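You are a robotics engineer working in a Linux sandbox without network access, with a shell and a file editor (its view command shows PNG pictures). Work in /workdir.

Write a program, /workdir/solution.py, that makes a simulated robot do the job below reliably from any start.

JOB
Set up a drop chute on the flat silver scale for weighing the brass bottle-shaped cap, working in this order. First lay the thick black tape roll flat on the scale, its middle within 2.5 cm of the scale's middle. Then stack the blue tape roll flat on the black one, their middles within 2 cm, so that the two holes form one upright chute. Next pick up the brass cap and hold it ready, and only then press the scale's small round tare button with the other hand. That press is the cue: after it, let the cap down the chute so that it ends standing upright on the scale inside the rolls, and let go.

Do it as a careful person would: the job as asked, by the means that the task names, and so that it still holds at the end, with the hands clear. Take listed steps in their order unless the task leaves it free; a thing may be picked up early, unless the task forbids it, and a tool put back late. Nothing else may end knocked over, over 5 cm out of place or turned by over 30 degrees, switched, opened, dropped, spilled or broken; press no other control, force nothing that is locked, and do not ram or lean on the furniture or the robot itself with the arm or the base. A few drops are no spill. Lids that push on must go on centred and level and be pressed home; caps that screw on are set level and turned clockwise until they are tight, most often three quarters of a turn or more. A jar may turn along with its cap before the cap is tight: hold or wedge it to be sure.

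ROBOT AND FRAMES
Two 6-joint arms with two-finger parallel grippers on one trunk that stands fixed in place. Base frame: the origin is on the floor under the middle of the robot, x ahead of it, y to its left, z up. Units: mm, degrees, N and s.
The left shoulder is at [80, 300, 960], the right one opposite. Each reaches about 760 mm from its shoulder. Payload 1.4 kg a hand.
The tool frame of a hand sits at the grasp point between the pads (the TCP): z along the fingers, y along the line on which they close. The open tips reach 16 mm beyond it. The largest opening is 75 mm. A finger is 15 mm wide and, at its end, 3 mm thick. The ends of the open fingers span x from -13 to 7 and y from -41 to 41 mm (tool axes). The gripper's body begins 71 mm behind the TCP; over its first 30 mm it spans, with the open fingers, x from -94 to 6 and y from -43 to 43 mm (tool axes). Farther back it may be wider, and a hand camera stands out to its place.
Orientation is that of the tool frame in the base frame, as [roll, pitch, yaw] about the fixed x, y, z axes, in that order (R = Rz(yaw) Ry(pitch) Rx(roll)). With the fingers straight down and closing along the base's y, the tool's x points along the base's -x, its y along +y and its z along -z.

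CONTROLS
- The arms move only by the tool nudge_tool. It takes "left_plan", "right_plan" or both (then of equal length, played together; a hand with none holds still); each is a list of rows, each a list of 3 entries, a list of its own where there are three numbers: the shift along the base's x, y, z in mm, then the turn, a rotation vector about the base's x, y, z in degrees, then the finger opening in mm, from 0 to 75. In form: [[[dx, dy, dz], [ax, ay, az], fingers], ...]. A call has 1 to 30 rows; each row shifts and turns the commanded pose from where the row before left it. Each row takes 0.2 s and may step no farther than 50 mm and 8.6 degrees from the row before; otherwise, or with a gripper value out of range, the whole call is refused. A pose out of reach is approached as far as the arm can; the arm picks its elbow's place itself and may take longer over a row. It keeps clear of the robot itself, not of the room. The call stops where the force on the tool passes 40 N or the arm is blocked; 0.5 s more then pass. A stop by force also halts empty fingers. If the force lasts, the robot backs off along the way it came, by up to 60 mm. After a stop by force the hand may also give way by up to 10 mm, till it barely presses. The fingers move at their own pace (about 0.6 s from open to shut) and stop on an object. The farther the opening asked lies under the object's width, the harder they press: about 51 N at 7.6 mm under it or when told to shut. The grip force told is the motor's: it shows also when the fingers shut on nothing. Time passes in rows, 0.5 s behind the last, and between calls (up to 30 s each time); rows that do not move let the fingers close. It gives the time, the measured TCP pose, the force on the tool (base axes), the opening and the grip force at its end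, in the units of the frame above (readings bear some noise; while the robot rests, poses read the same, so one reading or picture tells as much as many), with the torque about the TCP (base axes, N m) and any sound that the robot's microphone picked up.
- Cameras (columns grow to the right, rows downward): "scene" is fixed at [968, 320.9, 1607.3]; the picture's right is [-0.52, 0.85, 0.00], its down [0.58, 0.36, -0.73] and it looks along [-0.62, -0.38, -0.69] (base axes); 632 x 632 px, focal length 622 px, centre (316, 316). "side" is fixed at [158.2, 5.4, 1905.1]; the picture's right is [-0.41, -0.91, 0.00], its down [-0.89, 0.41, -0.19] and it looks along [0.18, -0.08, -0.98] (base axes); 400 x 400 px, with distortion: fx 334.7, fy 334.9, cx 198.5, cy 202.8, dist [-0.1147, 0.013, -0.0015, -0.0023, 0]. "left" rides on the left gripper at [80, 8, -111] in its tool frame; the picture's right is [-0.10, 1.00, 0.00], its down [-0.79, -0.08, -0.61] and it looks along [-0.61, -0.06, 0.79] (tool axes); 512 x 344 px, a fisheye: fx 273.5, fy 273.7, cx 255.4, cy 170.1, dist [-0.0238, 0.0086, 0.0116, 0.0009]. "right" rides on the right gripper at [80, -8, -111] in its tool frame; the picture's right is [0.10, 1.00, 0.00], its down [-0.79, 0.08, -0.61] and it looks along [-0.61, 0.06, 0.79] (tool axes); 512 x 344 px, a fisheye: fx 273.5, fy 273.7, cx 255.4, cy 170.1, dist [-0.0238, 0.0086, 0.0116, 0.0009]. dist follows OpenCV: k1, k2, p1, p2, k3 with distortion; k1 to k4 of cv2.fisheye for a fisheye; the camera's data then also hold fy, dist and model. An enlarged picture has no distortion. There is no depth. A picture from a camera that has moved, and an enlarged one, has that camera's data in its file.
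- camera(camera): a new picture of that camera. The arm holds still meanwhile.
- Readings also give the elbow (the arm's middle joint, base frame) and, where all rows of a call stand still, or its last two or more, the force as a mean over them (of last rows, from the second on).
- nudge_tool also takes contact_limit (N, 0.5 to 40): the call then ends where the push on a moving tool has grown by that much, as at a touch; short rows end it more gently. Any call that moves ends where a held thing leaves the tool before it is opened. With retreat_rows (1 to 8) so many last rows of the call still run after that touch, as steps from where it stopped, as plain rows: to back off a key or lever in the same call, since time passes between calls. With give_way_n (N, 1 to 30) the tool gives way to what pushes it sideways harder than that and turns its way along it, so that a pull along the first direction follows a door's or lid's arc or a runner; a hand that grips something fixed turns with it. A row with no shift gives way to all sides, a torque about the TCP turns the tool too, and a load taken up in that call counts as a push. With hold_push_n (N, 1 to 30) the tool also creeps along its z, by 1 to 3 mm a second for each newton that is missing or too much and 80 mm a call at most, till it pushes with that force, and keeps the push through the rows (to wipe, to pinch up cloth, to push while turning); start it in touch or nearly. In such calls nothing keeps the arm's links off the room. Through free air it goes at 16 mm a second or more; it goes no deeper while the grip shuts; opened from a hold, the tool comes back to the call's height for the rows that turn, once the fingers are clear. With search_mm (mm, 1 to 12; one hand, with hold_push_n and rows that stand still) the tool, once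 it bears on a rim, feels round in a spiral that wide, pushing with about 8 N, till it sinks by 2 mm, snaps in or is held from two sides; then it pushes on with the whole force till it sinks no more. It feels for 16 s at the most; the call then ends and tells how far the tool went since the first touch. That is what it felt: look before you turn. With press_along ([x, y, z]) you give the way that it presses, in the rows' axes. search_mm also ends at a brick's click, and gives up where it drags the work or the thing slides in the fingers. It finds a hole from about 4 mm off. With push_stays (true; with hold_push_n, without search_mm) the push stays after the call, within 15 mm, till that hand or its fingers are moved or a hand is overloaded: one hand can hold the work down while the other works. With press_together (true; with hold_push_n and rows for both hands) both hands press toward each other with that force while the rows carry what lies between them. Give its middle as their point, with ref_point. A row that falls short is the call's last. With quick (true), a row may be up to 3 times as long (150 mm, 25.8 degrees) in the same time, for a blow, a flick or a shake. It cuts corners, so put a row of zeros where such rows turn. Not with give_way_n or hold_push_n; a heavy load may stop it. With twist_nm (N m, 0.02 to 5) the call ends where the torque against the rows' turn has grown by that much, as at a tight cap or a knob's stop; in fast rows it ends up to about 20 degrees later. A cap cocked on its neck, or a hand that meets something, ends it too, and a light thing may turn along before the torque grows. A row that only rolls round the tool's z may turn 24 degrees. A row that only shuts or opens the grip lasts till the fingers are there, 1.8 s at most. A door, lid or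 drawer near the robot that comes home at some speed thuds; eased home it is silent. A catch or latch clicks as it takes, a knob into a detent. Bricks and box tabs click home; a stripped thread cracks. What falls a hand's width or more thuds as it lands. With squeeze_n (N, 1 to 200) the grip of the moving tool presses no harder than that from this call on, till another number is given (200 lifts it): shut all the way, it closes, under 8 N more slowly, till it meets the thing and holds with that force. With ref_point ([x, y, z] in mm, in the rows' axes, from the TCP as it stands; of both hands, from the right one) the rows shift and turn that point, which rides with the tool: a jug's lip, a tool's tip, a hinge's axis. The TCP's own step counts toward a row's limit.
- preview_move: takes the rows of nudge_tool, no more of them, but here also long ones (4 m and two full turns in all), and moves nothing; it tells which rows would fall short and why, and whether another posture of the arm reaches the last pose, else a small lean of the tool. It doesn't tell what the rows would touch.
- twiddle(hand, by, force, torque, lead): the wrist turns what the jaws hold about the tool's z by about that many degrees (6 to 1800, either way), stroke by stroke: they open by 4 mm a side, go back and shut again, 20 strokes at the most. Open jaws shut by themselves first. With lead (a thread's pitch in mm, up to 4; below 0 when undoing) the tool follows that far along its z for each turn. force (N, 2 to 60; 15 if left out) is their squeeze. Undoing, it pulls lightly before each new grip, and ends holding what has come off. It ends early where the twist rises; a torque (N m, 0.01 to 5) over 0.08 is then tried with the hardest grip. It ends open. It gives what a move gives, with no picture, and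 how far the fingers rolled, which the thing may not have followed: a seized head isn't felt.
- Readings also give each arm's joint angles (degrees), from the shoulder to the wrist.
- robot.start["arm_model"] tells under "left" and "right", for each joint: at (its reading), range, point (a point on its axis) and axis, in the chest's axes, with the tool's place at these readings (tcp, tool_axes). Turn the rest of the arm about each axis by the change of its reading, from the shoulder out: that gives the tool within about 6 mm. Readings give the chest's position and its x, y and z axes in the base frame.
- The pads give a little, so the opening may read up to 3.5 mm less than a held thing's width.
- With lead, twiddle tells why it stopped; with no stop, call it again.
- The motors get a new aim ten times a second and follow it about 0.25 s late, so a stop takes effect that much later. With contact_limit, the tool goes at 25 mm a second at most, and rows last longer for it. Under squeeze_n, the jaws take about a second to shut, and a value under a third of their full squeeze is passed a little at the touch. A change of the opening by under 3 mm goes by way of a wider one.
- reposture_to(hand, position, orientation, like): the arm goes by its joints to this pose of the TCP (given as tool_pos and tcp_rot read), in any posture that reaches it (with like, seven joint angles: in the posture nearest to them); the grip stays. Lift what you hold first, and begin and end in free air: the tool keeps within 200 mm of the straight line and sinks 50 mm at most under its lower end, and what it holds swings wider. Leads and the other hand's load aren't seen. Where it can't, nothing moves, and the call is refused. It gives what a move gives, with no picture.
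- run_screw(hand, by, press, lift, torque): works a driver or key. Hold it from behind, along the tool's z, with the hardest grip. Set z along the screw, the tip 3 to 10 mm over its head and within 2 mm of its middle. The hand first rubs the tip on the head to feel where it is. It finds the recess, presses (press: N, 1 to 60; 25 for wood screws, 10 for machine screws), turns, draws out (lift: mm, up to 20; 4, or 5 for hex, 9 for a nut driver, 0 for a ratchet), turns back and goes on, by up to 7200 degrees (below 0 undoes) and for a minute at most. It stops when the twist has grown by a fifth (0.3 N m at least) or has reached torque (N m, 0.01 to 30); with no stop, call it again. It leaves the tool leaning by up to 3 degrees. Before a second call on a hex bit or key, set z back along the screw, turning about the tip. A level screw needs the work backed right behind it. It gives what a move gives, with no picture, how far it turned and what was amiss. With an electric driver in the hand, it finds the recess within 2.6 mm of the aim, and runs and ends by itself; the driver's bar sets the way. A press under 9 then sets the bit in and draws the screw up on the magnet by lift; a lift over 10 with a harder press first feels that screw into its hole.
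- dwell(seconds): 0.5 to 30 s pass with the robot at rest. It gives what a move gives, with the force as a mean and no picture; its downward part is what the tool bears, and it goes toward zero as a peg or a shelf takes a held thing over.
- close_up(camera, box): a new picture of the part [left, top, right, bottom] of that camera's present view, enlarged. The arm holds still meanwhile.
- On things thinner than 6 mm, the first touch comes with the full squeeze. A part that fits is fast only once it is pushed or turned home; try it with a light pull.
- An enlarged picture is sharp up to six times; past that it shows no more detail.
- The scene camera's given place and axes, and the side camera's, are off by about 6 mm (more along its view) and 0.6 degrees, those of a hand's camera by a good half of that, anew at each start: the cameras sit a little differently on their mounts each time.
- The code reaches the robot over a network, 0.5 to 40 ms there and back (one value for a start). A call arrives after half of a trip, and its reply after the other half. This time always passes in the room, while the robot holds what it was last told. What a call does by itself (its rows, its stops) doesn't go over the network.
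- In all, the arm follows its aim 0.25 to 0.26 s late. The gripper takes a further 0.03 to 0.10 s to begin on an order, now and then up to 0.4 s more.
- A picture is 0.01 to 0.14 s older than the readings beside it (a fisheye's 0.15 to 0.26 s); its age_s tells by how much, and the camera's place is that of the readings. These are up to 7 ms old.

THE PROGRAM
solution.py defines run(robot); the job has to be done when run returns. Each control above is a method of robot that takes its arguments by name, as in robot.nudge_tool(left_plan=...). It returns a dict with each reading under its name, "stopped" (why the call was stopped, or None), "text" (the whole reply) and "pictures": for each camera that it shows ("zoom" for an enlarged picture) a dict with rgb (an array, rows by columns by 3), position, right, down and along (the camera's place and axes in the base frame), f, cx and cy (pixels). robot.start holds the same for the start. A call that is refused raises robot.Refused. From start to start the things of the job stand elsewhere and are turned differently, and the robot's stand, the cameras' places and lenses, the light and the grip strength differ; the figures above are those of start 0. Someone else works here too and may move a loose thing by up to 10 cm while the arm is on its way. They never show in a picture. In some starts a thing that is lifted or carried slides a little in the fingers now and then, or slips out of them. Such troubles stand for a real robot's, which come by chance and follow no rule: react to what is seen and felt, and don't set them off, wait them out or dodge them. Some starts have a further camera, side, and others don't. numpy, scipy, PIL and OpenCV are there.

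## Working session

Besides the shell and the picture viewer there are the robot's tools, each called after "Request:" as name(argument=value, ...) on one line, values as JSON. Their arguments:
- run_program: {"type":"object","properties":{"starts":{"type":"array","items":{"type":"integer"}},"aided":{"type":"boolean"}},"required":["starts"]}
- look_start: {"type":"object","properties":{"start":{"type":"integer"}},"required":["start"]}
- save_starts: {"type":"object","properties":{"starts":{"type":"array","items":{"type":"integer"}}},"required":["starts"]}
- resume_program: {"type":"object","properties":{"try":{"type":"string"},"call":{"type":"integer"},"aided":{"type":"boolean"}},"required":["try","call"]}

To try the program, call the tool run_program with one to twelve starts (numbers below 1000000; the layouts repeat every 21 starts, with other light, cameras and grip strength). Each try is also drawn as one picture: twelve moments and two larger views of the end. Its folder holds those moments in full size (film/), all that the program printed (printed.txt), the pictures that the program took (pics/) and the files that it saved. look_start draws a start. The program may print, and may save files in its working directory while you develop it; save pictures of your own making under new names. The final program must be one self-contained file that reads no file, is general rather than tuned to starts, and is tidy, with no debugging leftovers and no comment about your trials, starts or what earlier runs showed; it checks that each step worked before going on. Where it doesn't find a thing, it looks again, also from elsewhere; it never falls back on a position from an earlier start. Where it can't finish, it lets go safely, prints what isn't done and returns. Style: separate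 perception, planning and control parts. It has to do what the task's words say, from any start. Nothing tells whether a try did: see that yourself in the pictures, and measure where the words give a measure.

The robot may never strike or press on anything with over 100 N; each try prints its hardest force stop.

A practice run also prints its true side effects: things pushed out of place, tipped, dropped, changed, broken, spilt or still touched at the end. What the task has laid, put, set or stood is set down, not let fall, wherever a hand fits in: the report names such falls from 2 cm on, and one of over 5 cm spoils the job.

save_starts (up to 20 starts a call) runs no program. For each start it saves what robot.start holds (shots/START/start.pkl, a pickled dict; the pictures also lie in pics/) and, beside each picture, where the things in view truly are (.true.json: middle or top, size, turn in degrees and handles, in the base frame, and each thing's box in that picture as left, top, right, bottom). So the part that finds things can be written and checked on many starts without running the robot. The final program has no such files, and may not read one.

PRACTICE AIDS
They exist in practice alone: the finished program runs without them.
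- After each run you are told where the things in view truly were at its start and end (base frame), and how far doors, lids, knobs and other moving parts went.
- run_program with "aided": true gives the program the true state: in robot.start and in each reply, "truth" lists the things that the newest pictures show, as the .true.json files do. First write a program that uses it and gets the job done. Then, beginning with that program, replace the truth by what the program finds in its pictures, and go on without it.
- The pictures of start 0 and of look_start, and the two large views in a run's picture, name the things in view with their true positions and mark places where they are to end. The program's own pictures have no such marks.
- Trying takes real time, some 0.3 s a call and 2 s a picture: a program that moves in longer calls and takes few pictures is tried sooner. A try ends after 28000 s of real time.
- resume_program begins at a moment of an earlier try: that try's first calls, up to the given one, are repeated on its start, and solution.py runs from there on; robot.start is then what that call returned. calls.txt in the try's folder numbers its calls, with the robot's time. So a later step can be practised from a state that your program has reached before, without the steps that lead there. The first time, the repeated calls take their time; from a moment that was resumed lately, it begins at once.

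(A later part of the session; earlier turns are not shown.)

```bash
cd /workdir && cat src/b_perception.py
```

```text
# =============================================================================
# Perception
# =============================================================================

class View:
    """One picture with its camera.  The camera's pose may be replaced by a better one."""

    def __init__(self, picture):
        self.rgb = np.asarray(picture["rgb"], np.float32) / 255
        self.pose = self.told = Pose(picture["position"], Rotation.from_matrix(
            np.c_[picture["right"], picture["down"], picture["along"]]).as_matrix())
        self.focal = np.array([picture["f"], picture.get("fy", picture["f"])])
        self.centre = np.array([picture["cx"], picture["cy"]]) - 0.5
        self.model, self.dist = picture.get("model"), picture.get("dist")
        self.size = np.array(self.rgb.shape[1::-1])
        self.hidden = np.zeros(self.rgb.shape[:2], np.uint8)
        self._blurred = {}

    def at(self, pose):
        view = copy.copy(self)
        view.pose = pose
        return view

    def project(self, points):
        x, y, z = np.moveaxis(self.pose.to_local(points), -1, 0)
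        if self.model == "fisheye":
            r = np.hypot(x, y) + 1e-9
            angle = np.minimum(np.arctan2(r, z), 1.4)
            gain = angle * np.polyval([*self.dist[::-1], 1], angle ** 2) / r
            a, b = x * gain, y * gain
        else:
            a, b = np.clip(np.stack([x, y]) / np.maximum(z, 1.0), -5, 5)
            if self.model:
                k1, k2, p1, p2, k3 = self.dist
                r2 = np.minimum(a * a + b * b, 1.5)
                gain = np.polyval([k3, k2, k1, 1], r2)
                a, b = (a * gain + 2 * p1 * a * b + p2 * (r2 + 2 * a * a),
                        b * gain + 2 * p2 * a * b + p1 * (r2 + 2 * b * b))
        return np.stack([a, b], -1) * self.focal + self.centre

    def blurred(self, sigma):
        if sigma not in self._blurred:
            self._blurred[sigma] = cv2.GaussianBlur(self.rgb, (0, 0), sigma)
        return self._blurred[sigma]

    def shows(self, pixels, border=3):
        """Which pixels lie in the picture and are not covered by the robot."""
        inside = ((pixels >= border) & (pixels <= self.size - 1 - border)).all(-1)
        u, v = np.moveaxis(np.clip(pixels, 0, self.size - 1).astype(int), -1, 0)
        return inside & (self.hidden[v, u] == 0)

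    def hide(self, parts, margin):
        """Mark the picture as covered by these convex clouds of points, and by a margin (mm) more."""
        for points in parts:
            points = points[self.pose.to_local(points)[:, 2] > 10]
            if len(points) > 2:
                hull = cv2.convexHull(np.round(self.project(points)).astype(np.int32))
                farthest = points[np.linalg.norm(points - self.pose.p, axis=1).argmax()]
                cv2.fillConvexPoly(self.hidden, hull, 1)
                cv2.polylines(self.hidden, [hull], True, 1, int(2 * margin * self.pixels_per_mm(farthest)) + 2)

    def pixels_per_mm(self, point):
        return np.linalg.norm(self.project(point + self.pose.R[:, 0]) - self.project(point))


def sample(image, pixels):
    """Bilinear samples of an image at an array of pixels with two or more leading axes."""
    grid = pixels.reshape(pixels.shape[0], -1, 2).astype(np.float32)
    values = cv2.remap(image, grid, None, cv2.INTER_LINEAR, borderMode=cv2.BORDER_REPLICATE)
    return values.reshape(pixels.shape[:-1] + image.shape[2:])


def blocks(thing, points, eye):
    """For each point, whether the thing stands between it and the eye."""
    ways, lengths = unit(eye - points), np.linalg.norm(eye - points, axis=1)
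    nearest = ((thing.middle - points) * ways).sum(1)
    near = np.linalg.norm(points + nearest[:, None] * ways - thing.middle, axis=1) < thing.shape.size
    first = np.maximum(nearest - thing.shape.size, 2.0)[near]
    last = np.minimum(nearest + thing.shape.size, lengths)[near]
    steps = first[:, None] + (last - first)[:, None] * np.linspace(0, 1, 24) ** 1.4
    inside = thing.distance(points[near, None] + steps[..., None] * ways[near, None]) < -0.7
    near[near] = inside.any(1) & (last > first)
    return near


class Edges:
    """The edge probes of a thing that a view should show, with their places in the picture."""

    def __init__(self, view, thing, others=(), part=None):
        eye = thing.pose.to_local(view.pose.p)
        rows = (part or thing.shape.edges)(eye)
        points = thing.pose.to_world(rows[:, :3])
        pixels = view.project(points)
        seen = view.shows(pixels)
        for other in (*others, thing) if thing.shape.hides_itself else others:
            seen &= ~blocks(other, points, view.pose.p)
        self.share = seen.mean()
        self.points, self.pixels, self.colours = points[seen], pixels[seen], rows[seen, 6:]
        self.along = unit(view.project(self.points + rows[seen, 3:6] @ thing.pose.R.T) - self.pixels)
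        self.inward = self.along[:, ::-1] * [1, -1]
        self.enough = self.share >= 0.2 and len(self.points) >= 16

    def contrast(self, step):
        """Strength of each probe's edge, from the colour step across it (probes on axis -2)."""
        signed = (step * self.colours).sum(-1)
        return np.where(self.colours.any(1), signed, 0.6 * np.linalg.norm(step, axis=-1))

    def match(self, view, reach):
        """For each probe: how far inward (pixels) the picture's edge lies, and its weight."""
        offsets = np.arange(-reach - 1.5, reach + 1.51, 0.5)
        grid = (self.pixels + offsets[:, None, None, None] * self.inward
                + np.array([-1.5, 0, 1.5])[:, None, None] * self.along)
        profile = sample(view.blurred(0.7), grid).mean(1)
        strength = self.contrast(profile[4:] - profile[:-4])
        offsets = offsets[2:-2]
        peaks = (strength[1:-1] >= strength[:-2]) & (strength[1:-1] > strength[2:])
        merit = np.sqrt(np.maximum(strength[1:-1], 0)) * np.exp(-(offsets[1:-1, None] / reach) ** 2) * peaks
        best, probe = merit.argmax(0) + 1, np.arange(len(self.points))
        before, peak, after = (strength[best + k, probe] for k in (-1, 0, 1))
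        shift = 0.25 * (after - before) / np.maximum(2 * peak - before - after, 1e-6)
        weight = np.clip((peak - 0.012) / 0.05, 0, 1) * (merit.max(0) > 0)
        return offsets[best] + np.clip(shift, -0.5, 0.5), weight

    def slopes(self, view):
        """How each probe's pixel moves per mm along the base axes: probes by 3 by 2."""
        return view.project(self.points[:, None] + np.eye(3)) - self.pixels[:, None]

    def scores(self, view, shifts, grain):
        """How well the outline suits the picture, blurred to a grain, after each shift (mm)."""
        pixels = self.pixels + np.einsum("sk,nkp->snp", shifts, self.slopes(view))
        image, gap = view.blurred(0.7 * grain), grain * self.inward
        strength = self.contrast(sample(image, pixels + gap) - sample(image, pixels - gap))
        shown = view.shows(pixels)
        return (np.tanh(strength / 0.06) * shown).sum(1) / (shown.sum(1) + 0.25 * len(self.points) / self.share)


def has_its_colour(view, thing, others):
    points = thing.pose.to_world(thing.shape.patch(thing.pose.to_local(view.pose.p)))
    pixels = view.project(points)
    shown = view.shows(pixels)
    for other in others:
        shown &= ~blocks(other, points, view.pose.p)
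    red, _, blue = sample(view.blurred(0.7), pixels[None])[0].T
    warmth = (red - blue) / (red + blue + 0.04)
    low, high = thing.shape.warmth
    return shown.sum() < 4 or np.mean(((warmth > low) & (warmth < high))[shown]) > 0.45


class Sighting:
    """A thing moved until its edges lie on a picture's.

    The thing's expected pose has the given covariance; the fit begins at the shift seed.
    share tells how much of its edges is in view, support how much of that the picture bears out.
    What the picture tells about an offset from the fitted pose is: rows @ offset = misses, give or take one.
    """

    def __init__(self, view, expected, covariance, others, seed=(0, 0, 0)):
        self.thing, self.support, self.share = expected, 0.0, 0.0
        offset = covariance[:, :3] @ np.linalg.solve(covariance[:3, :3], seed)
        firmness = np.linalg.inv(covariance)
        grain = max(1.0, 0.6 * view.pixels_per_mm(expected.middle))
        for span in (5.0, 3.8, 2.8, 2.1, 1.7, 1.5):
            self.thing = expected.moved(offset[:3], offset[3:])
            edges = Edges(view, self.thing, others)
            if not edges.enough:
                return
            misses, weights = edges.match(view, span * grain + 1)
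            pull = np.einsum("nkp,np->nk", edges.slopes(view), edges.inward) / grain
            rows, misses = np.c_[pull, np.radians(np.cross(edges.points - self.thing.pose.p, pull))], misses / grain
            step = np.zeros(6)
            for tolerance in np.geomspace(span, max(0.8, span / 4), 4):
                trust = 0.5 * np.sqrt(weights) / (1 + ((misses - rows @ step) / tolerance) ** 2)
                weighted = rows * trust[:, None]
                step = np.linalg.solve(weighted.T @ weighted + firmness,
                                       weighted.T @ (trust * misses) - firmness @ offset)
            offset = offset + step
        packed = np.linalg.qr(np.c_[weighted, trust * misses], mode="r")[:6]
        self.rows, self.misses, self.share = packed[:, :6], packed[:, 6], edges.share
        if has_its_colour(view, self.thing, others):
            self.support = float(np.mean(weights * (np.abs(misses - rows @ step) < 1.15)))


def square_grid(half, step):
    line = np.arange(-np.ceil(half / step), np.ceil(half / step) + 1) * step
    return np.stack(np.meshgrid(line, line), -1).reshape(-1, 2)


def slide(view, thing, reach, others):
    """Slide a thing across the line of sight by up to reach (mm); give the shift that suits best."""
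    scale = view.pixels_per_mm(thing.middle)
    grain = float(np.clip(round(max(1.3, reach / 20) * scale), 1, 8))
    sight = unit(thing.middle - view.pose.p)
    across = unit(np.cross(sight, view.pose.R[:, 1]))
    shifts = square_grid(reach, max(grain / scale, reach / 20)) @ [across, np.cross(sight, across)]
    best = (-np.inf, np.zeros(3))
    for farther in (-0.4 * reach, 0.0, 0.4 * reach):
        edges = Edges(view, thing.moved(farther * sight), others)
        if edges.enough:
            scores = edges.scores(view, shifts, grain) - 0.04 * ((shifts ** 2).sum(1) + farther ** 2) / reach ** 2
            if scores.max() > best[0]:
                best = (scores.max(), shifts[scores.argmax()] + farther * sight)
    return best[1]


def track(view, expected, covariance, others):
    """The best sighting of a thing near where it is expected; None if that place doesn't show."""
    edges = Edges(view, expected, others)
    if not edges.enough:
        return None
    close = Sighting(view, expected, covariance + spread(1.5, 1.5, 0.8, 0.8), others)
    if close.support > 0.8 or edges.share < 0.35:
        return close
    reach = min(20 + 2.5 * np.sqrt(np.linalg.eigvalsh(covariance[:3, :3])[-1]), 90)
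    wide = Sighting(view, expected, covariance + spread(8, 8, 3, 3), others, slide(view, expected, reach, others))
    return wide if wide.support > close.support + 0.1 else close


def sweep(view, stances, others, count):
    """Try a thing all over the bench in each stance (at x = y = 0); give the best places."""
    shape = stances[0].shape
    tile, step = 80.0, 5.0 if shape is SCALE else 3.2
    shifts = square_grid(tile / 2, step) @ np.eye(2, 3)
    found = []
    for x, y in itertools.product(np.arange(320, 881, tile), np.arange(-640, 641, tile)):
        if not view.shows(view.project(shifts[::20] + [x, y, BENCH_Z + shape.height])).any():
            continue
        grain = float(np.clip(round(1.2 * step * view.pixels_per_mm(np.array([x, y, BENCH_Z]))) / 2, 1, 8))
        for stance in stances:
            thing = stance.moved([x, y, 0])
            edges = Edges(view, thing, (), getattr(shape, "outline", None))
            if edges.enough:
                scores = edges.scores(view, shifts, grain)
                found.append((scores.max(), thing.moved(shifts[scores.argmax()])))
    best = []
    for _, thing in sorted(found, key=lambda entry: -entry[0]):
        if (len(best) < count and has_its_colour(view, thing, others)
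                and all(np.linalg.norm(thing.middle - other.middle) > 12 for other in best)
                and all(other.distance(thing.middle) > 0 for other in others)):
            best.append(thing)
    return best


def search(view, stances, others):
    """Look for a thing all over one picture; give the sightings, the best first."""
    candidates = sweep(view, stances, others, 6)
    if stances[0].shape is SCALE:
        candidates += [thing.moved(0, 180 * UP) for thing in candidates]
    sightings = [Sighting(view, thing, spread(8, 5, 1, 6), others) for thing in candidates]
    return sorted(sightings, key=lambda sighting: -sighting.support)
```

```bash
cd /workdir && cat src/c_world.py
```

```text
SIDES = {"left": 1, "right": -1}
FIXED_CAMERAS = ("scene", "side")
SEEN = 0.5          # least support for a thing to count as seen where it is expected
SURE = 0.65         # least support for it to count as seen elsewhere


def gradient(function, at, indices):
    """Derivative of a pose (as shift and turn) with respect to some of its arguments."""
    here, slopes = function(at), np.zeros((6, len(at)))
    for k in indices:
        nudged = at.copy()
        nudged[k] += 0.01
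        slopes[:, k] = here.offset_to(function(nudged)) / 0.01
    return slopes


class World:
    """One Gaussian estimate of the cameras' and arms' errors and of where the things are.

    An arm's error is an offset of each joint (zeroed at its rest pose), a shift at either end, a
    play that changes as it moves, and the seat of its camera.  A thing's pose is kept in the
    base frame, or in the tool frame of the hand that holds it.
    """
    REST = Pose([306.0, 300.0, 885.0], attitude(0, 0))
    ARM_ERRORS = ("joints", "ends", "play")
    PLAY = spread(0.9, 1.0, 0.3, 0.3)
    MODEL_ERROR = spread(0.3, 0.3, 0.3, 0.2)

    def __init__(self, start):
        self.mean, self.covariance, self.blocks = np.zeros(0), np.zeros((0, 0)), {}
        self.reading = start
        self.shapes, self.origins, self.holders = {}, {}, {}
        chest = Pose(start["chest position"], np.transpose(start["chest axes"]))
        self.chains = {side: Chain(start["arm_model"][side], chest) for side in SIDES}
        self.rests = {side: self.chains[side].inverse((self.REST.p * [1, sign, 1])[None], self.REST.R[None])[0][0]
                      for side, sign in SIDES.items()}
        for camera in FIXED_CAMERAS:
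            self.reset(camera, spread(6, 10, 0.6, 0.6))
        for side in SIDES:
            self.reset((side, "joints"), np.diag(np.square([1.2, 1.2, 1.2, 3.0, 3.0, 3.0])))
            self.reset((side, "ends"), np.diag(np.square([4.0, 4.0, 4.0, 2.0, 2.0, 2.0])))
            self.reset((side, "play"), self.PLAY)
            self.reset(side, spread(2.5, 2.5, 0.4, 0.4))

    # ---- the estimate's bookkeeping

    def reset(self, key, covariance):
        """Begin a block of the estimate anew, at zero."""
        if key not in self.blocks:
            self.blocks[key] = len(self.mean) + np.arange(len(covariance))
            self.mean, self.covariance = (np.pad(a, (0, len(covariance))) for a in (self.mean, self.covariance))
        self.mean[self.blocks[key]] = 0
        self.fade(key, 0.0, covariance)

    def fade(self, key, keep, covariance):
        """Keep a share of what is known about a block, and add doubt."""
        block = self.blocks[key]
        self.mean[block] *= keep
        self.covariance[block] *= keep
        self.covariance[:, block] *= keep
        self.covariance[np.ix_(block, block)] += covariance

    def part(self, key, state=None):
        return (self.mean if state is None else state)[self.blocks[key]]

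    def depends_on(self, key):
        """The entries of the estimate on which the pose of a camera or a thing depends."""
        side = key if key in SIDES else self.holders.get(key)
        keys = [key] + ([(side, part) for part in self.ARM_ERRORS] if side else [])
        return {index for key in keys for index in self.blocks[key]}

    # ---- arms

    def note(self, reading):
        """Take in the readings after a move."""
        before = {side: self.tool_reading(side) for side in SIDES}
        self.reading = reading
        for side in SIDES:
            way = np.linalg.norm(before[side].offset_to(self.tool_reading(side)) * [1, 1, 1, 4, 4, 4])
            keep = np.exp(-way / 200)
            self.fade((side, "play"), keep, (1 - keep ** 2) * self.PLAY)
            if self.load(side):
                self.fade(self.load(side), 1.0, (1 - keep) * spread(2, 2, 3, 3))

    def tool_reading(self, side):
        angles = self.reading[f"{side}_tcp_rot"]
        return Pose(self.reading[f"{side}_tool_pos"], Rotation.from_euler("xyz", angles, degrees=True).as_matrix())

    def posture(self, side):
        return np.array(self.reading[f"{side}_joint angles"])[Chain.JOINTS]

    def opening(self, side):
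        return self.reading[f"{side}_width"]

    def tool(self, side, state=None):
        """Where the hand truly is."""
        joints, ends, play = (self.part((side, part), state) for part in self.ARM_ERRORS)
        q, rest, read = self.posture(side), self.rests[side], self.tool_reading(side)
        p, R = self.chains[side].forward(np.array([q + joints, q, rest + joints, rest]))[:2]
        tool = Pose(read.p + p[0] - p[1] - p[2] + p[3] + ends[:3], R[0] @ R[1].T @ read.R)
        return tool.moved(play[:3], play[3:]) @ Pose(ends[3:])

    def postures_for(self, side, tools):
        """The joint readings at which the hand truly has these poses, and whether each is reached."""
        joints, ends, play = (self.part((side, part)) for part in self.ARM_ERRORS)
        chain, rest = self.chains[side], self.rests[side]
        shift = ends[:3] + play[:3] - chain.pose(rest + joints).p + chain.pose(rest).p
        q, reached = chain.inverse(np.array([tool.to_world(-ends[3:]) for tool in tools]) - shift,
                                   turn(-play[3:]) @ np.array([tool.R for tool in tools]))
        return q - joints, reached

    def outline_parts(self, side):
        """Convex clouds of points that cover an arm, its hand first."""
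        hand, tool = Hand(self.opening(side)), self.tool(side)
        joints = self.chains[side].forward(self.posture(side))[2]
        links = [np.vstack([a + Chain.GIRTH, b + Chain.GIRTH]) for a, b in zip(joints[1:], joints[2:])]
        return [tool.to_world(part) for part in (*hand.convex_parts(), hand.CAMERA)] + links

    # ---- things

    def pose(self, name, state=None):
        offset = self.part(name, state)
        pose = self.origins[name].moved(offset[:3], offset[3:])
        return self.tool(self.holders[name], state) @ pose if self.holders[name] else pose

    def thing(self, name):
        return Thing(self.shapes[name], self.pose(name))

    def things(self, but=()):
        return [self.thing(name) for name in self.shapes if name not in but]

    def load(self, side):
        """Name of the thing in a hand, or None."""
        return next((name for name in self.shapes if self.holders[name] == side), None)

    def put(self, name, thing, covariance):
        """Take a thing to lie here, whatever was thought before."""
        self.shapes[name], self.origins[name], self.holders[name] = thing.shape, thing.pose, None
        self.reset(name, covariance)

    def lay(self, name, thing, sight=-UP):
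        """Take a thing to rest where it first meets something along a line of sight, near this pose."""
        others = self.things(but=[name])
        depths = np.arange(-40.0, 41.0)
        hulls = thing.hull + depths[:, None, None] * sight
        gaps = np.min([hulls[..., 2] - BENCH_Z] + [other.distance(hulls) for other in others], 0).min(1)
        thing = thing.moved(depths[np.argmin(np.abs(gaps) + 0.05 * np.abs(depths))] * sight)
        levels = [BENCH_Z] + [other.top[2] for other in others if other.distance(thing.hull).min() < 5]
        level = min(levels, key=lambda level: abs(level - thing.pose.p[2]))
        if thing.pose.lean < 6 and abs(level - thing.pose.p[2]) < 8:
            flat = Pose([*thing.pose.p[:2], level], turn(bearing(thing.pose.R[:, 0]) * UP))
            self.put(name, Thing(thing.shape, flat), spread(12, 0.3, 0.1, 4))
        else:
            self.put(name, thing, spread(12, 3, 4, 4))

    def forget(self, name):
        self.shapes.pop(name, None)

    def take(self, name, side):
        """A thing goes with this hand from now on."""
        def in_hand(state):
            return self.tool(side, state).inverse() @ self.pose(name, state)

        change = np.eye(len(self.mean))
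        change[self.blocks[name]] = gradient(in_hand, self.mean, self.depends_on(name) | self.depends_on(side))
        self.origins[name], self.holders[name] = in_hand(self.mean), side
        self.mean[self.blocks[name]] = 0
        self.covariance = change @ self.covariance @ change.T
        self.fade(name, 1.0, spread(2, 2, 2, 2))
        self.fade((side, "play"), 1.0, spread(1, 2, 0.5, 0.1))

    # ---- pictures

    def camera(self, camera, told, state=None):
        """Where a camera truly is, given where it is told to be."""
        offset = self.part(camera, state)
        if camera in SIDES:
            seat = self.tool_reading(camera).inverse() @ told
            return self.tool(camera, state) @ seat.moved(offset[:3], offset[3:])
        return told.moved(offset[:3], offset[3:])

    def view(self, camera, picture):
        """A picture from the camera's true place, with the robot masked."""
        view = View(picture)
        view = view.at(self.camera(camera, view.told))
        for side in SIDES:
            parts = self.outline_parts(side)
            view.hide(parts[:Hand.PARTS] if side == camera else parts, 2.5 if side == camera else 10)
        return view

    def as_seen(self, camera, view, pose):
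        """A pose that depends on the estimate, as it appears in a view whose camera is taken as given."""
        return lambda state: view.pose @ self.camera(camera, view.told, state).inverse() @ pose(state)

    def weigh(self, sighting, seen, indices):
        """Correct the estimate by a sighting, unless the two are at odds; tell which."""
        state, rows = self.mean, sighting.rows
        for _ in range(2):
            slopes = rows @ gradient(seen, state, indices)
            miss = (sighting.misses - rows @ sighting.thing.pose.offset_to(seen(state))
                    + slopes @ (state - self.mean))
            noise = slopes @ self.covariance @ slopes.T + rows @ self.MODEL_ERROR @ rows.T + np.eye(6)
            gain = np.linalg.solve(noise, slopes @ self.covariance).T
            state = self.mean + gain @ miss
        if miss @ np.linalg.solve(noise, miss) > 35:
            return False
        self.mean, self.covariance = state, self.covariance - gain @ noise @ gain.T
        return True

    def sight(self, camera, view, name):
        """Look for a thing near its expected place and learn from it.

        Gives its support: 0 if it isn't there, and None if the picture cannot tell.
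        """
        view = view.at(self.camera(camera, view.told))
        seen = self.as_seen(camera, view, lambda state: self.pose(name, state))
        indices = self.depends_on(camera) | self.depends_on(name)
        slopes = gradient(seen, self.mean, indices)
        thing, others = self.thing(name), self.things(but=[name])
        sighting = track(view, thing, slopes @ self.covariance @ slopes.T, others)
        if sighting is None:
            return None
        if sighting.support >= SEEN:
            if self.weigh(sighting, seen, indices):
                return sighting.support
            if sighting.support > SURE and sighting.share > 0.45 and thing.shape is not START_BUTTON:
                self.fade(name, 1.0, spread(6, 6, 8, 8) if self.holders[name] else spread(20, 0.3, 0.2, 4))
                if self.weigh(sighting, seen, indices):
                    return sighting.support
        return 0.0 if Edges(view, thing, others).share > 0.45 else None

    def sight_fingers(self, side, picture):
        """Learn how a hand's camera sits from where it sees the fingers."""
        view = View(picture)
        view = view.at(self.camera(side, view.told))
        seen = self.as_seen(side, view, lambda state: self.tool(side, state))
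        slopes = gradient(seen, self.mean, self.blocks[side])
        fingers = Thing(Hand(self.opening(side)), self.tool(side))
        sighting = track(view, fingers, slopes @ self.covariance @ slopes.T, [])
        if sighting and sighting.support >= SEEN:
            self.weigh(sighting, seen, self.blocks[side])

    def observe(self, camera, picture):
        """Learn from a picture; give the support of each thing whose place it shows."""
        view = self.view(camera, picture)
        supports = {name: self.sight(camera, view, name) for name in self.shapes}
        return {name: support for name, support in supports.items() if support is not None}
```

```bash
cd /workdir && cat src/d_planning.py src/e_control.py
```

```text
# =============================================================================
# Planning
# =============================================================================

WORK_HALF_WIDTH = 610.0     # other equipment stands farther out to the sides


class Setback(Exception):
    """A step has not worked.  The job goes on from a fresh look."""


class Grips:
    """The ways to take a thing or to touch a spot: tool poses in its frame, all facing along +x.

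    The hand comes straight down by rise, with the fingers at the given opening.
    """

    def __init__(self, poses, opening, rise, widths=None):
        self.poses, self.opening, self.rise, self.widths = poses, opening, rise, widths


def with_tip_at(tip, tilt):
    R = attitude(0, tilt)
    return Pose(np.asarray(tip) - R @ Hand.TIP, R)


def wall_pinches(roll):
    """One finger inside a roll and one outside, as deep as the pads fit against the curved wall."""
    poses = []
    for tilt, side in itertools.product(range(20, 71, 5), (1, -1)):
        slope, ahead = np.tan(np.radians(tilt)), 11 * np.cos(np.radians(tilt))
        depth = min(roll.height - 7, (34 - ahead) / slope, 30)
        tip = [(depth * slope - ahead) / 2, side * (roll.HOLE + roll.radius - 2) / 2, roll.height - depth]
        poses.append(with_tip_at(tip, tilt))
    return Grips(poses, 46, 50, (14, 27))


def neck_pinches():
    """The cap by its neck: nothing lower stays above the chute's rim."""
    return Grips([with_tip_at([1 + (tilt - 40) / 6, 0, 66.5], tilt) for tilt in range(30, 81, 5)], 40, 45, (9, 24))


def fingertip_touches():
    """The shut fingers with their lowest point on the spot."""
    poses, corners = [], np.array([Hand.TIP, Hand.TIP - [11, 0, 0]])
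    for tilt, roll in itertools.product(range(20, 71, 5), (0, 40, -40, 80, -80)):
        R = attitude(0, tilt) @ turn([0, 0, roll])
        share = np.clip(0.5 - 1.2 * R[2, 0], 0, 1)
        poses.append(Pose(-R @ (share * corners[0] + (1 - share) * corners[1]), R))
    return Grips(poses, 0, 40)


GRIPS = {BLACK_ROLL: wall_pinches(BLACK_ROLL), BLUE_ROLL: wall_pinches(BLUE_ROLL), CAP: neck_pinches()}
TOUCHES = fingertip_touches()


def facing(pose):
    """The azimuth towards which a hand at this pose faces."""
    return bearing(pose.R[:, 1]) - 90


def axis_frame(pose):
    """The frame of a round thing, without the turn about its own axis."""
    return Pose(pose.p, turn(unit(np.cross(UP, pose.R[:, 2])) * pose.lean))


class Planner:
    """Chooses poses and paths for one hand, among the things and the other arm as they stand now."""

    def __init__(self, world, side):
        self.world, self.side, self.chain = world, side, world.chains[side]

    def other_arm(self):
        other = next(side for side in SIDES if side != self.side)
        parts = self.world.outline_parts(other)
        links = [np.linspace(part[:8], part[8:], 8).reshape(-1, 3) for part in parts[Hand.PARTS + 2:]]
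        return cKDTree(np.vstack(parts[:Hand.PARTS + 2] + links))

    def rooms(self, tools, q, opening, but=(), load=None):
        """Free room (mm) at each pose, between each part of the hand and each obstacle.

        Near the fingertips, whose place is known best, less room counts as enough.
        """
        p, R = np.array([tool.p for tool in tools]), np.array([tool.R for tool in tools])
        fingers = Hand(opening).finger_points()
        clouds = [(fingers, np.interp(fingers[:, 2], [-50, -10], [0, 8])),
                  (np.vstack([Hand.BODY, Hand.WRIST, Hand.CAMERA]), 0.0)]
        if load is not None:
            clouds.append((load, 0.0))
        things, rooms, coarse = self.world.things(but), [], []
        for cloud, allowance in clouds:
            points = cloud @ R.transpose(0, 2, 1) + p[:, None]
            rooms += [(thing.distance(points) + allowance).min(1) for thing in things]
            rooms.append((points[..., 2] - BENCH_Z + allowance).min(1))
            rooms.append(WORK_HALF_WIDTH - np.abs(points[..., 1]).max(1))
            coarse.append(points[:, ::5])
        joints = self.chain.forward(q)[2]
        forearm = np.linspace(joints[:, 2], joints[:, 4], 6, axis=1)
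        other = self.other_arm()
        rooms.append(other.query(np.concatenate(coarse, 1), distance_upper_bound=150)[0].min(1) - 40)
        rooms.append(other.query(forearm, distance_upper_bound=200)[0].min(1) - 70)
        return np.transpose(rooms)

    def costs(self, tools, opening, rise, but=()):
        """How tight each pose and the one rise above it are, for the joints and for room."""
        costs = np.zeros(len(tools))
        for lift in (0.0, rise):
            alive = np.flatnonzero(np.isfinite(costs))
            if len(alive):
                q, reached = self.world.postures_for(self.side, [tools[k].moved(lift * UP) for k in alive])
                slack = np.where(reached, self.chain.slack(q), -1)
                costs[alive] += np.where(slack > 2, np.exp(-slack / 4) + 0.02 * ((q[:, 4] - 90) / 45) ** 2, np.inf)
        alive = np.flatnonzero(np.isfinite(costs))
        for lift in (0.0, rise / 3) if len(alive) else ():
            lifted = [tools[k].moved(lift * UP) for k in alive]
            rooms = self.rooms(lifted, self.world.postures_for(self.side, lifted)[0], opening, but)
            costs[alive] += np.where(rooms.min(1) > 4, np.exp(-np.maximum(rooms, 0) / 6).sum(1), np.inf)
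        return costs

    def options(self, frame, poses, opening, rise, but=()):
        """For each of these poses in a frame: the cost and the tool pose at its best azimuth."""
        azimuths = bearing(frame.p - self.chain.shoulder) + np.arange(-70, 71, 7)
        tools = [frame @ Pose([0, 0, 0], turn(azimuth * UP)) @ pose for pose in poses for azimuth in azimuths]
        costs = self.costs(tools, opening, rise, but).reshape(len(poses), -1)
        return costs.min(1), [tools[k * len(azimuths) + best] for k, best in enumerate(costs.argmin(1))]

    def pick(self, name, spot, rise):
        """The cost and tool pose of the best grip on a thing that also serves to set it on a spot."""
        grips = GRIPS[self.world.shapes[name]]
        costs, tools = self.options(axis_frame(self.world.pose(name)), grips.poses, grips.opening, grips.rise, [name])
        costs += self.options(Pose(spot), grips.poses, grips.opening, rise, [name])[0]
        costs += [0.05 * ((180 - pose.lean - 35) / 30) ** 2 for pose in grips.poses]
        return costs.min(), tools[costs.argmin()]

    def place(self, spot, rise):
        """The azimuth at which the hand best sets its load upright on a spot."""
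        name = self.world.load(self.side)
        costs, tools = self.options(Pose(spot), [self.grip()], GRIPS[self.world.shapes[name]].opening, rise, [name])
        if not np.isfinite(costs[0]):
            raise Setback(f"no room to set the {name} down as it is held")
        return facing(tools[0])

    def grip(self, azimuth=0.0):
        """The hand's pose in the frame of its load, were the load upright and the hand facing azimuth."""
        grip = self.world.pose(self.world.load(self.side)).inverse() @ self.world.tool(self.side)
        return Pose([0, 0, 0], turn((azimuth - facing(grip)) * UP)) @ grip

    def wait_near(self, point):
        """A pose at which the hand holds its load low beside a point, well clear of everything."""
        name, grip = self.world.load(self.side), self.grip()
        spots = [point + reach * heading(angle) for reach in (120, 160, 200, 250) for angle in range(0, 360, 30)]
        tools = [Pose(spot + 45 * UP, turn(bearing(spot - self.chain.shoulder) * UP)) @ grip for spot in spots]
        q, reached = self.world.postures_for(self.side, tools)
        rooms = self.rooms(tools, q, self.world.opening(self.side), [name], grip.inverse().to_world(CAP.hull))
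        good = reached & (self.chain.slack(q) > 4) & (rooms.min(1) > 25) & (rooms[:, -2:].min(1) > 50)
        here = self.world.pose(name).p
        detours = [np.linalg.norm(spot - here) + 2 * np.linalg.norm(spot - point) for spot in spots]
        return tools[np.argmin(np.where(good, detours, np.inf))] if good.any() else None

    def touch(self, point):
        """The cost and tool pose of the best way to put the fingertips on a point."""
        costs, tools = self.options(Pose(point), TOUCHES.poses, TOUCHES.opening, TOUCHES.rise)
        costs += [0.05 * ((180 - pose.lean - 35) / 30) ** 2 + 0.15 * abs(pose.R[2, 1]) for pose in TOUCHES.poses]
        return costs.min(), tools[costs.argmin()]

    def swing(self, start, goal):
        """Close-set poses from start to goal, going round the shoulder as the arm does."""
        pivot = Pose(self.chain.shoulder)
        start, goal = pivot.inverse() @ start, pivot.inverse() @ goal
        angle = bearing(goal.p) - bearing(start.p)
        rest = start.offset_to(Pose([0, 0, 0], turn(-angle * UP)) @ goal)
        count = int(max(np.linalg.norm(goal.p - start.p) / 10, abs(angle), np.linalg.norm(rest[3:]) / 2)) + 1
        return [pivot @ Pose([0, 0, 0], turn(s * angle * UP)) @ start.moved(s * rest[:3], s * rest[3:])
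                for s in np.linspace(0, 1, count + 1)]

    def route(self, goal, opening):
        """The lowest path from here to goal that leaves good room, else the one that leaves the most."""
        start, name = self.world.tool(self.side), self.world.load(self.side)
        load = start.to_local(self.world.thing(name).hull) if name else None
        best = (0.0, None)
        for rise, draw_in in itertools.product((None, 0, 25, 50, 80, 120, 170), (0, 60)):
            stops = [start, goal]
            if rise is not None:
                level = max(start.p[2], goal.p[2]) + rise
                stops[1:1] = [end.moved((level - end.p[2]) * UP
                                        + draw_in * heading(bearing(self.chain.shoulder - end.p))) for end in stops]
            path = [pose for a, b in zip(stops, stops[1:]) for pose in self.swing(a, b)]
            q, reached = self.world.postures_for(self.side, path)
            slack = self.chain.slack(q)
            if reached.all() and slack.min() > min(slack[0], slack[-1], 2) - 1:
                rooms = self.rooms(path, q, opening, [name], load)
                way = [np.linalg.norm([pose.p - end.p for pose in path], axis=1)[:, None] for end in (start, goal)]
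                wanted = np.minimum(np.minimum(rooms[0] + 0.2 * way[0], rooms[-1] + 0.2 * way[1]), 25) - 2
                merit = 20 + (rooms - wanted).min()
                if merit >= 20:
                    return path
                if merit > best[0]:
                    best = (merit, path)
        if best[1] is None:
            raise Setback(f"no free way for the {self.side} hand")
        return best[1]


# =============================================================================
# Control
# =============================================================================

class Arm:
    """Moves one hand to true poses, and passes every reading on to the world."""
    MM_PER_DEGREE = 5.0

    def __init__(self, robot, world, side):
        self.robot, self.world, self.side = robot, world, side
        self.planner = Planner(world, side)
        self.opening, self.sounds = 75.0, ""

    @property
    def tool(self):
        return self.world.tool(self.side)

    def send(self, steps):
        """Run steps of six numbers each; give the reason why the robot stopped short, if it did."""
        for first in range(0, len(steps), 30):
            rows = [[list(step[:3]), list(step[3:]), self.opening] for step in np.array(steps[first:first + 30]).tolist()]
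            reply = self.robot.nudge_tool(**{f"{self.side}_plan": rows})
            self.world.note(reply)
            self.sounds += str(reply.get("heard") or "")
            if reply["stopped"]:
                return reply["stopped"]
        return None

    def steps_along(self, path, stride):
        """Steps that ease into and out of a path of true poses, followed by a rest."""
        p, R = self.world.chains[self.side].forward(self.world.postures_for(self.side, path)[0])[:2]
        poses = [Pose(*pose) for pose in zip(p, R)]
        legs = np.array([a.offset_to(b) for a, b in zip(poses, poses[1:])])
        ends = np.cumsum(np.maximum(np.linalg.norm(legs[:, :3], axis=1),
                                    self.MM_PER_DEGREE * np.linalg.norm(legs[:, 3:], axis=1)) + 1e-6)
        for count in itertools.count(1):
            paces = np.minimum(np.minimum(np.arange(1, count + 1), np.arange(count, 0, -1)), 3) * stride / 3
            if paces.sum() >= ends[-1]:
                break
        marks = np.interp(np.cumsum(paces) * ends[-1] / paces.sum(), np.r_[0, ends], np.arange(len(poses)))
        stops = [poses[0]]
        for mark in marks:
            k = min(int(mark), len(legs) - 1)
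            stops.append(poses[k].moved(*((mark - k) * legs[k]).reshape(2, 3)))
        return [a.offset_to(b) for a, b in zip(stops, stops[1:])] + [np.zeros(6)] * 2

    def follow(self, path, stride):
        stopped = self.send(self.steps_along(path, stride))
        if stopped:
            raise Setback(f"the {self.side} hand was stopped: {stopped}")

    def move(self, goal, stride=15.0):
        """Go a short, direct way."""
        self.follow(self.planner.swing(self.tool, goal), stride)

    def settle(self, goal, tolerance):
        """The soft joints leave the hand off its aim: make up for what is missing."""
        for _ in range(5):
            miss = self.tool.offset_to(goal)
            if max(np.linalg.norm(miss[:2]), abs(miss[2]), np.linalg.norm(miss[3:])) < tolerance:
                return
            self.move(goal)

    def descend(self, goal, tolerance):
        """Come down to a pose, stopping short first: the joints' friction makes it hard to go back up."""
        if self.tool.p[2] > goal.p[2] + 8:
            self.move(goal.moved(4 * UP), 12)
        self.settle(goal, tolerance)

    def travel(self, goal):
        """Go to a pose by a free way."""
        self.follow(self.planner.route(goal, self.world.opening(self.side)), 24 if self.world.load(self.side) else 33)
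        self.settle(goal, 8.0)

    def rise(self, height):
        """Go straight up, as far as the arm reaches."""
        for _ in range(2):
            path = self.planner.swing(self.tool, Pose([*self.tool.p[:2], height], self.tool.R))
            q, reached = self.world.postures_for(self.side, path)
            slack = self.planner.chain.slack(q)
            count = np.cumprod(reached & (slack > min(slack[0], 2) - 1)).sum()
            if count > 1 and self.tool.p[2] < height - 8:
                self.follow(path[:count], 18)

    def push_down(self, point, newtons):
        """Press a point of the hand or its load straight down; give the share of the way that it went."""
        step = newtons * self.planner.chain.yielding(self.world.posture(self.side), point)
        before = self.tool.p[2]
        count = int(np.linalg.norm(step[:3]) / 8) + 1
        stopped = self.send([step / count] * count + [np.zeros(6)] * 2)
        if stopped:
            raise Setback(f"the {self.side} hand was stopped: {stopped}")
        return (self.tool.p[2] - before) / step[2]

    def set_fingers(self, opening):
        if opening != self.opening:
            self.opening = float(opening)
            self.send([np.zeros(6)] * 3)


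class Eyes:
    """Takes pictures, and finds the things in them."""

    def __init__(self, robot, world):
        self.robot, self.world = robot, world
        self.fixed = [camera for camera in FIXED_CAMERAS if camera in robot.start["pictures"]]
        self.lenses = {camera: View(robot.start["pictures"][camera]) for camera in self.fixed}

    def picture(self, camera):
        return self.robot.camera(camera=camera)["pictures"][camera]

    def close_up(self, camera, view, point, radius):
        """An enlarged picture of what lies within radius of a point of a view."""
        half = np.clip(radius * view.pixels_per_mm(point), view.size.max() / 12, view.size.min() / 2)
        middle = np.clip(view.project(point), half, view.size - half)
        box = np.r_[np.ceil(middle - half), np.floor(middle + half)]
        return self.robot.close_up(camera=camera, box=[int(side) for side in box])["pictures"]["zoom"]

    def look(self, camera):
        return self.world.observe(camera, self.picture(camera))

    def look_closely(self, camera, point, radius):
        lens = self.lenses[camera]
        view = lens.at(self.world.camera(camera, lens.told))
        return self.world.observe(camera, self.close_up(camera, view, point, radius))

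    def stances(self, shape):
        """How a thing may rest, as far as its outline tells: first as it should, then as after a fall."""
        turns = {SCALE: range(0, 180, 6), START_BUTTON: range(0, 90, 15)}.get(shape, [0])
        levels = [BENCH_Z] + [thing.top[2] for thing in self.world.things()
                              if thing.shape is BLACK_ROLL and shape is BLUE_ROLL]
        yield [Thing(shape, Pose(level * UP, turn(angle * UP))) for angle in turns for level in levels]
        if shape is CAP:
            yield [Thing(CAP, Pose((BENCH_Z + CAP.radius) * UP - 39 * heading(angle), turn(90 * heading(angle + 90))))
                   for angle in np.arange(0.0, 360, 15)]
        elif isinstance(shape, Roll):
            yield [Thing(shape, Pose((BENCH_Z + 20) * UP, turn(lean * heading(angle))))
                   for lean in (15, 30) for angle in np.arange(0.0, 360, 45)]

    def find(self, name, shape, camera, picture):
        """Search a picture for a thing and check the likely places enlarged; tell whether it is found."""
        view, others = self.world.view(camera, picture), self.world.things(but=[name])
        for stances in self.stances(shape):
            likely = [sighting.thing for sighting in search(view, stances, others) if sighting.support > 0.4]
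            while likely:
                here = [thing for thing in likely if np.linalg.norm(thing.middle - likely[0].middle) < 25]
                likely = [thing for thing in likely if thing not in here]
                zoom = self.world.view(camera, self.close_up(camera, view, here[0].middle, shape.size + 25))
                sightings = [track(zoom, thing, spread(3, 3, 2, 2), others) for thing in here]
                best = max(filter(None, sightings), key=lambda sighting: sighting.support, default=None)
                if best and best.support > SURE:
                    self.world.lay(name, best.thing, unit(best.thing.middle - view.pose.p))
                    self.world.sight(camera, zoom, name)
                    return True
        return False
```

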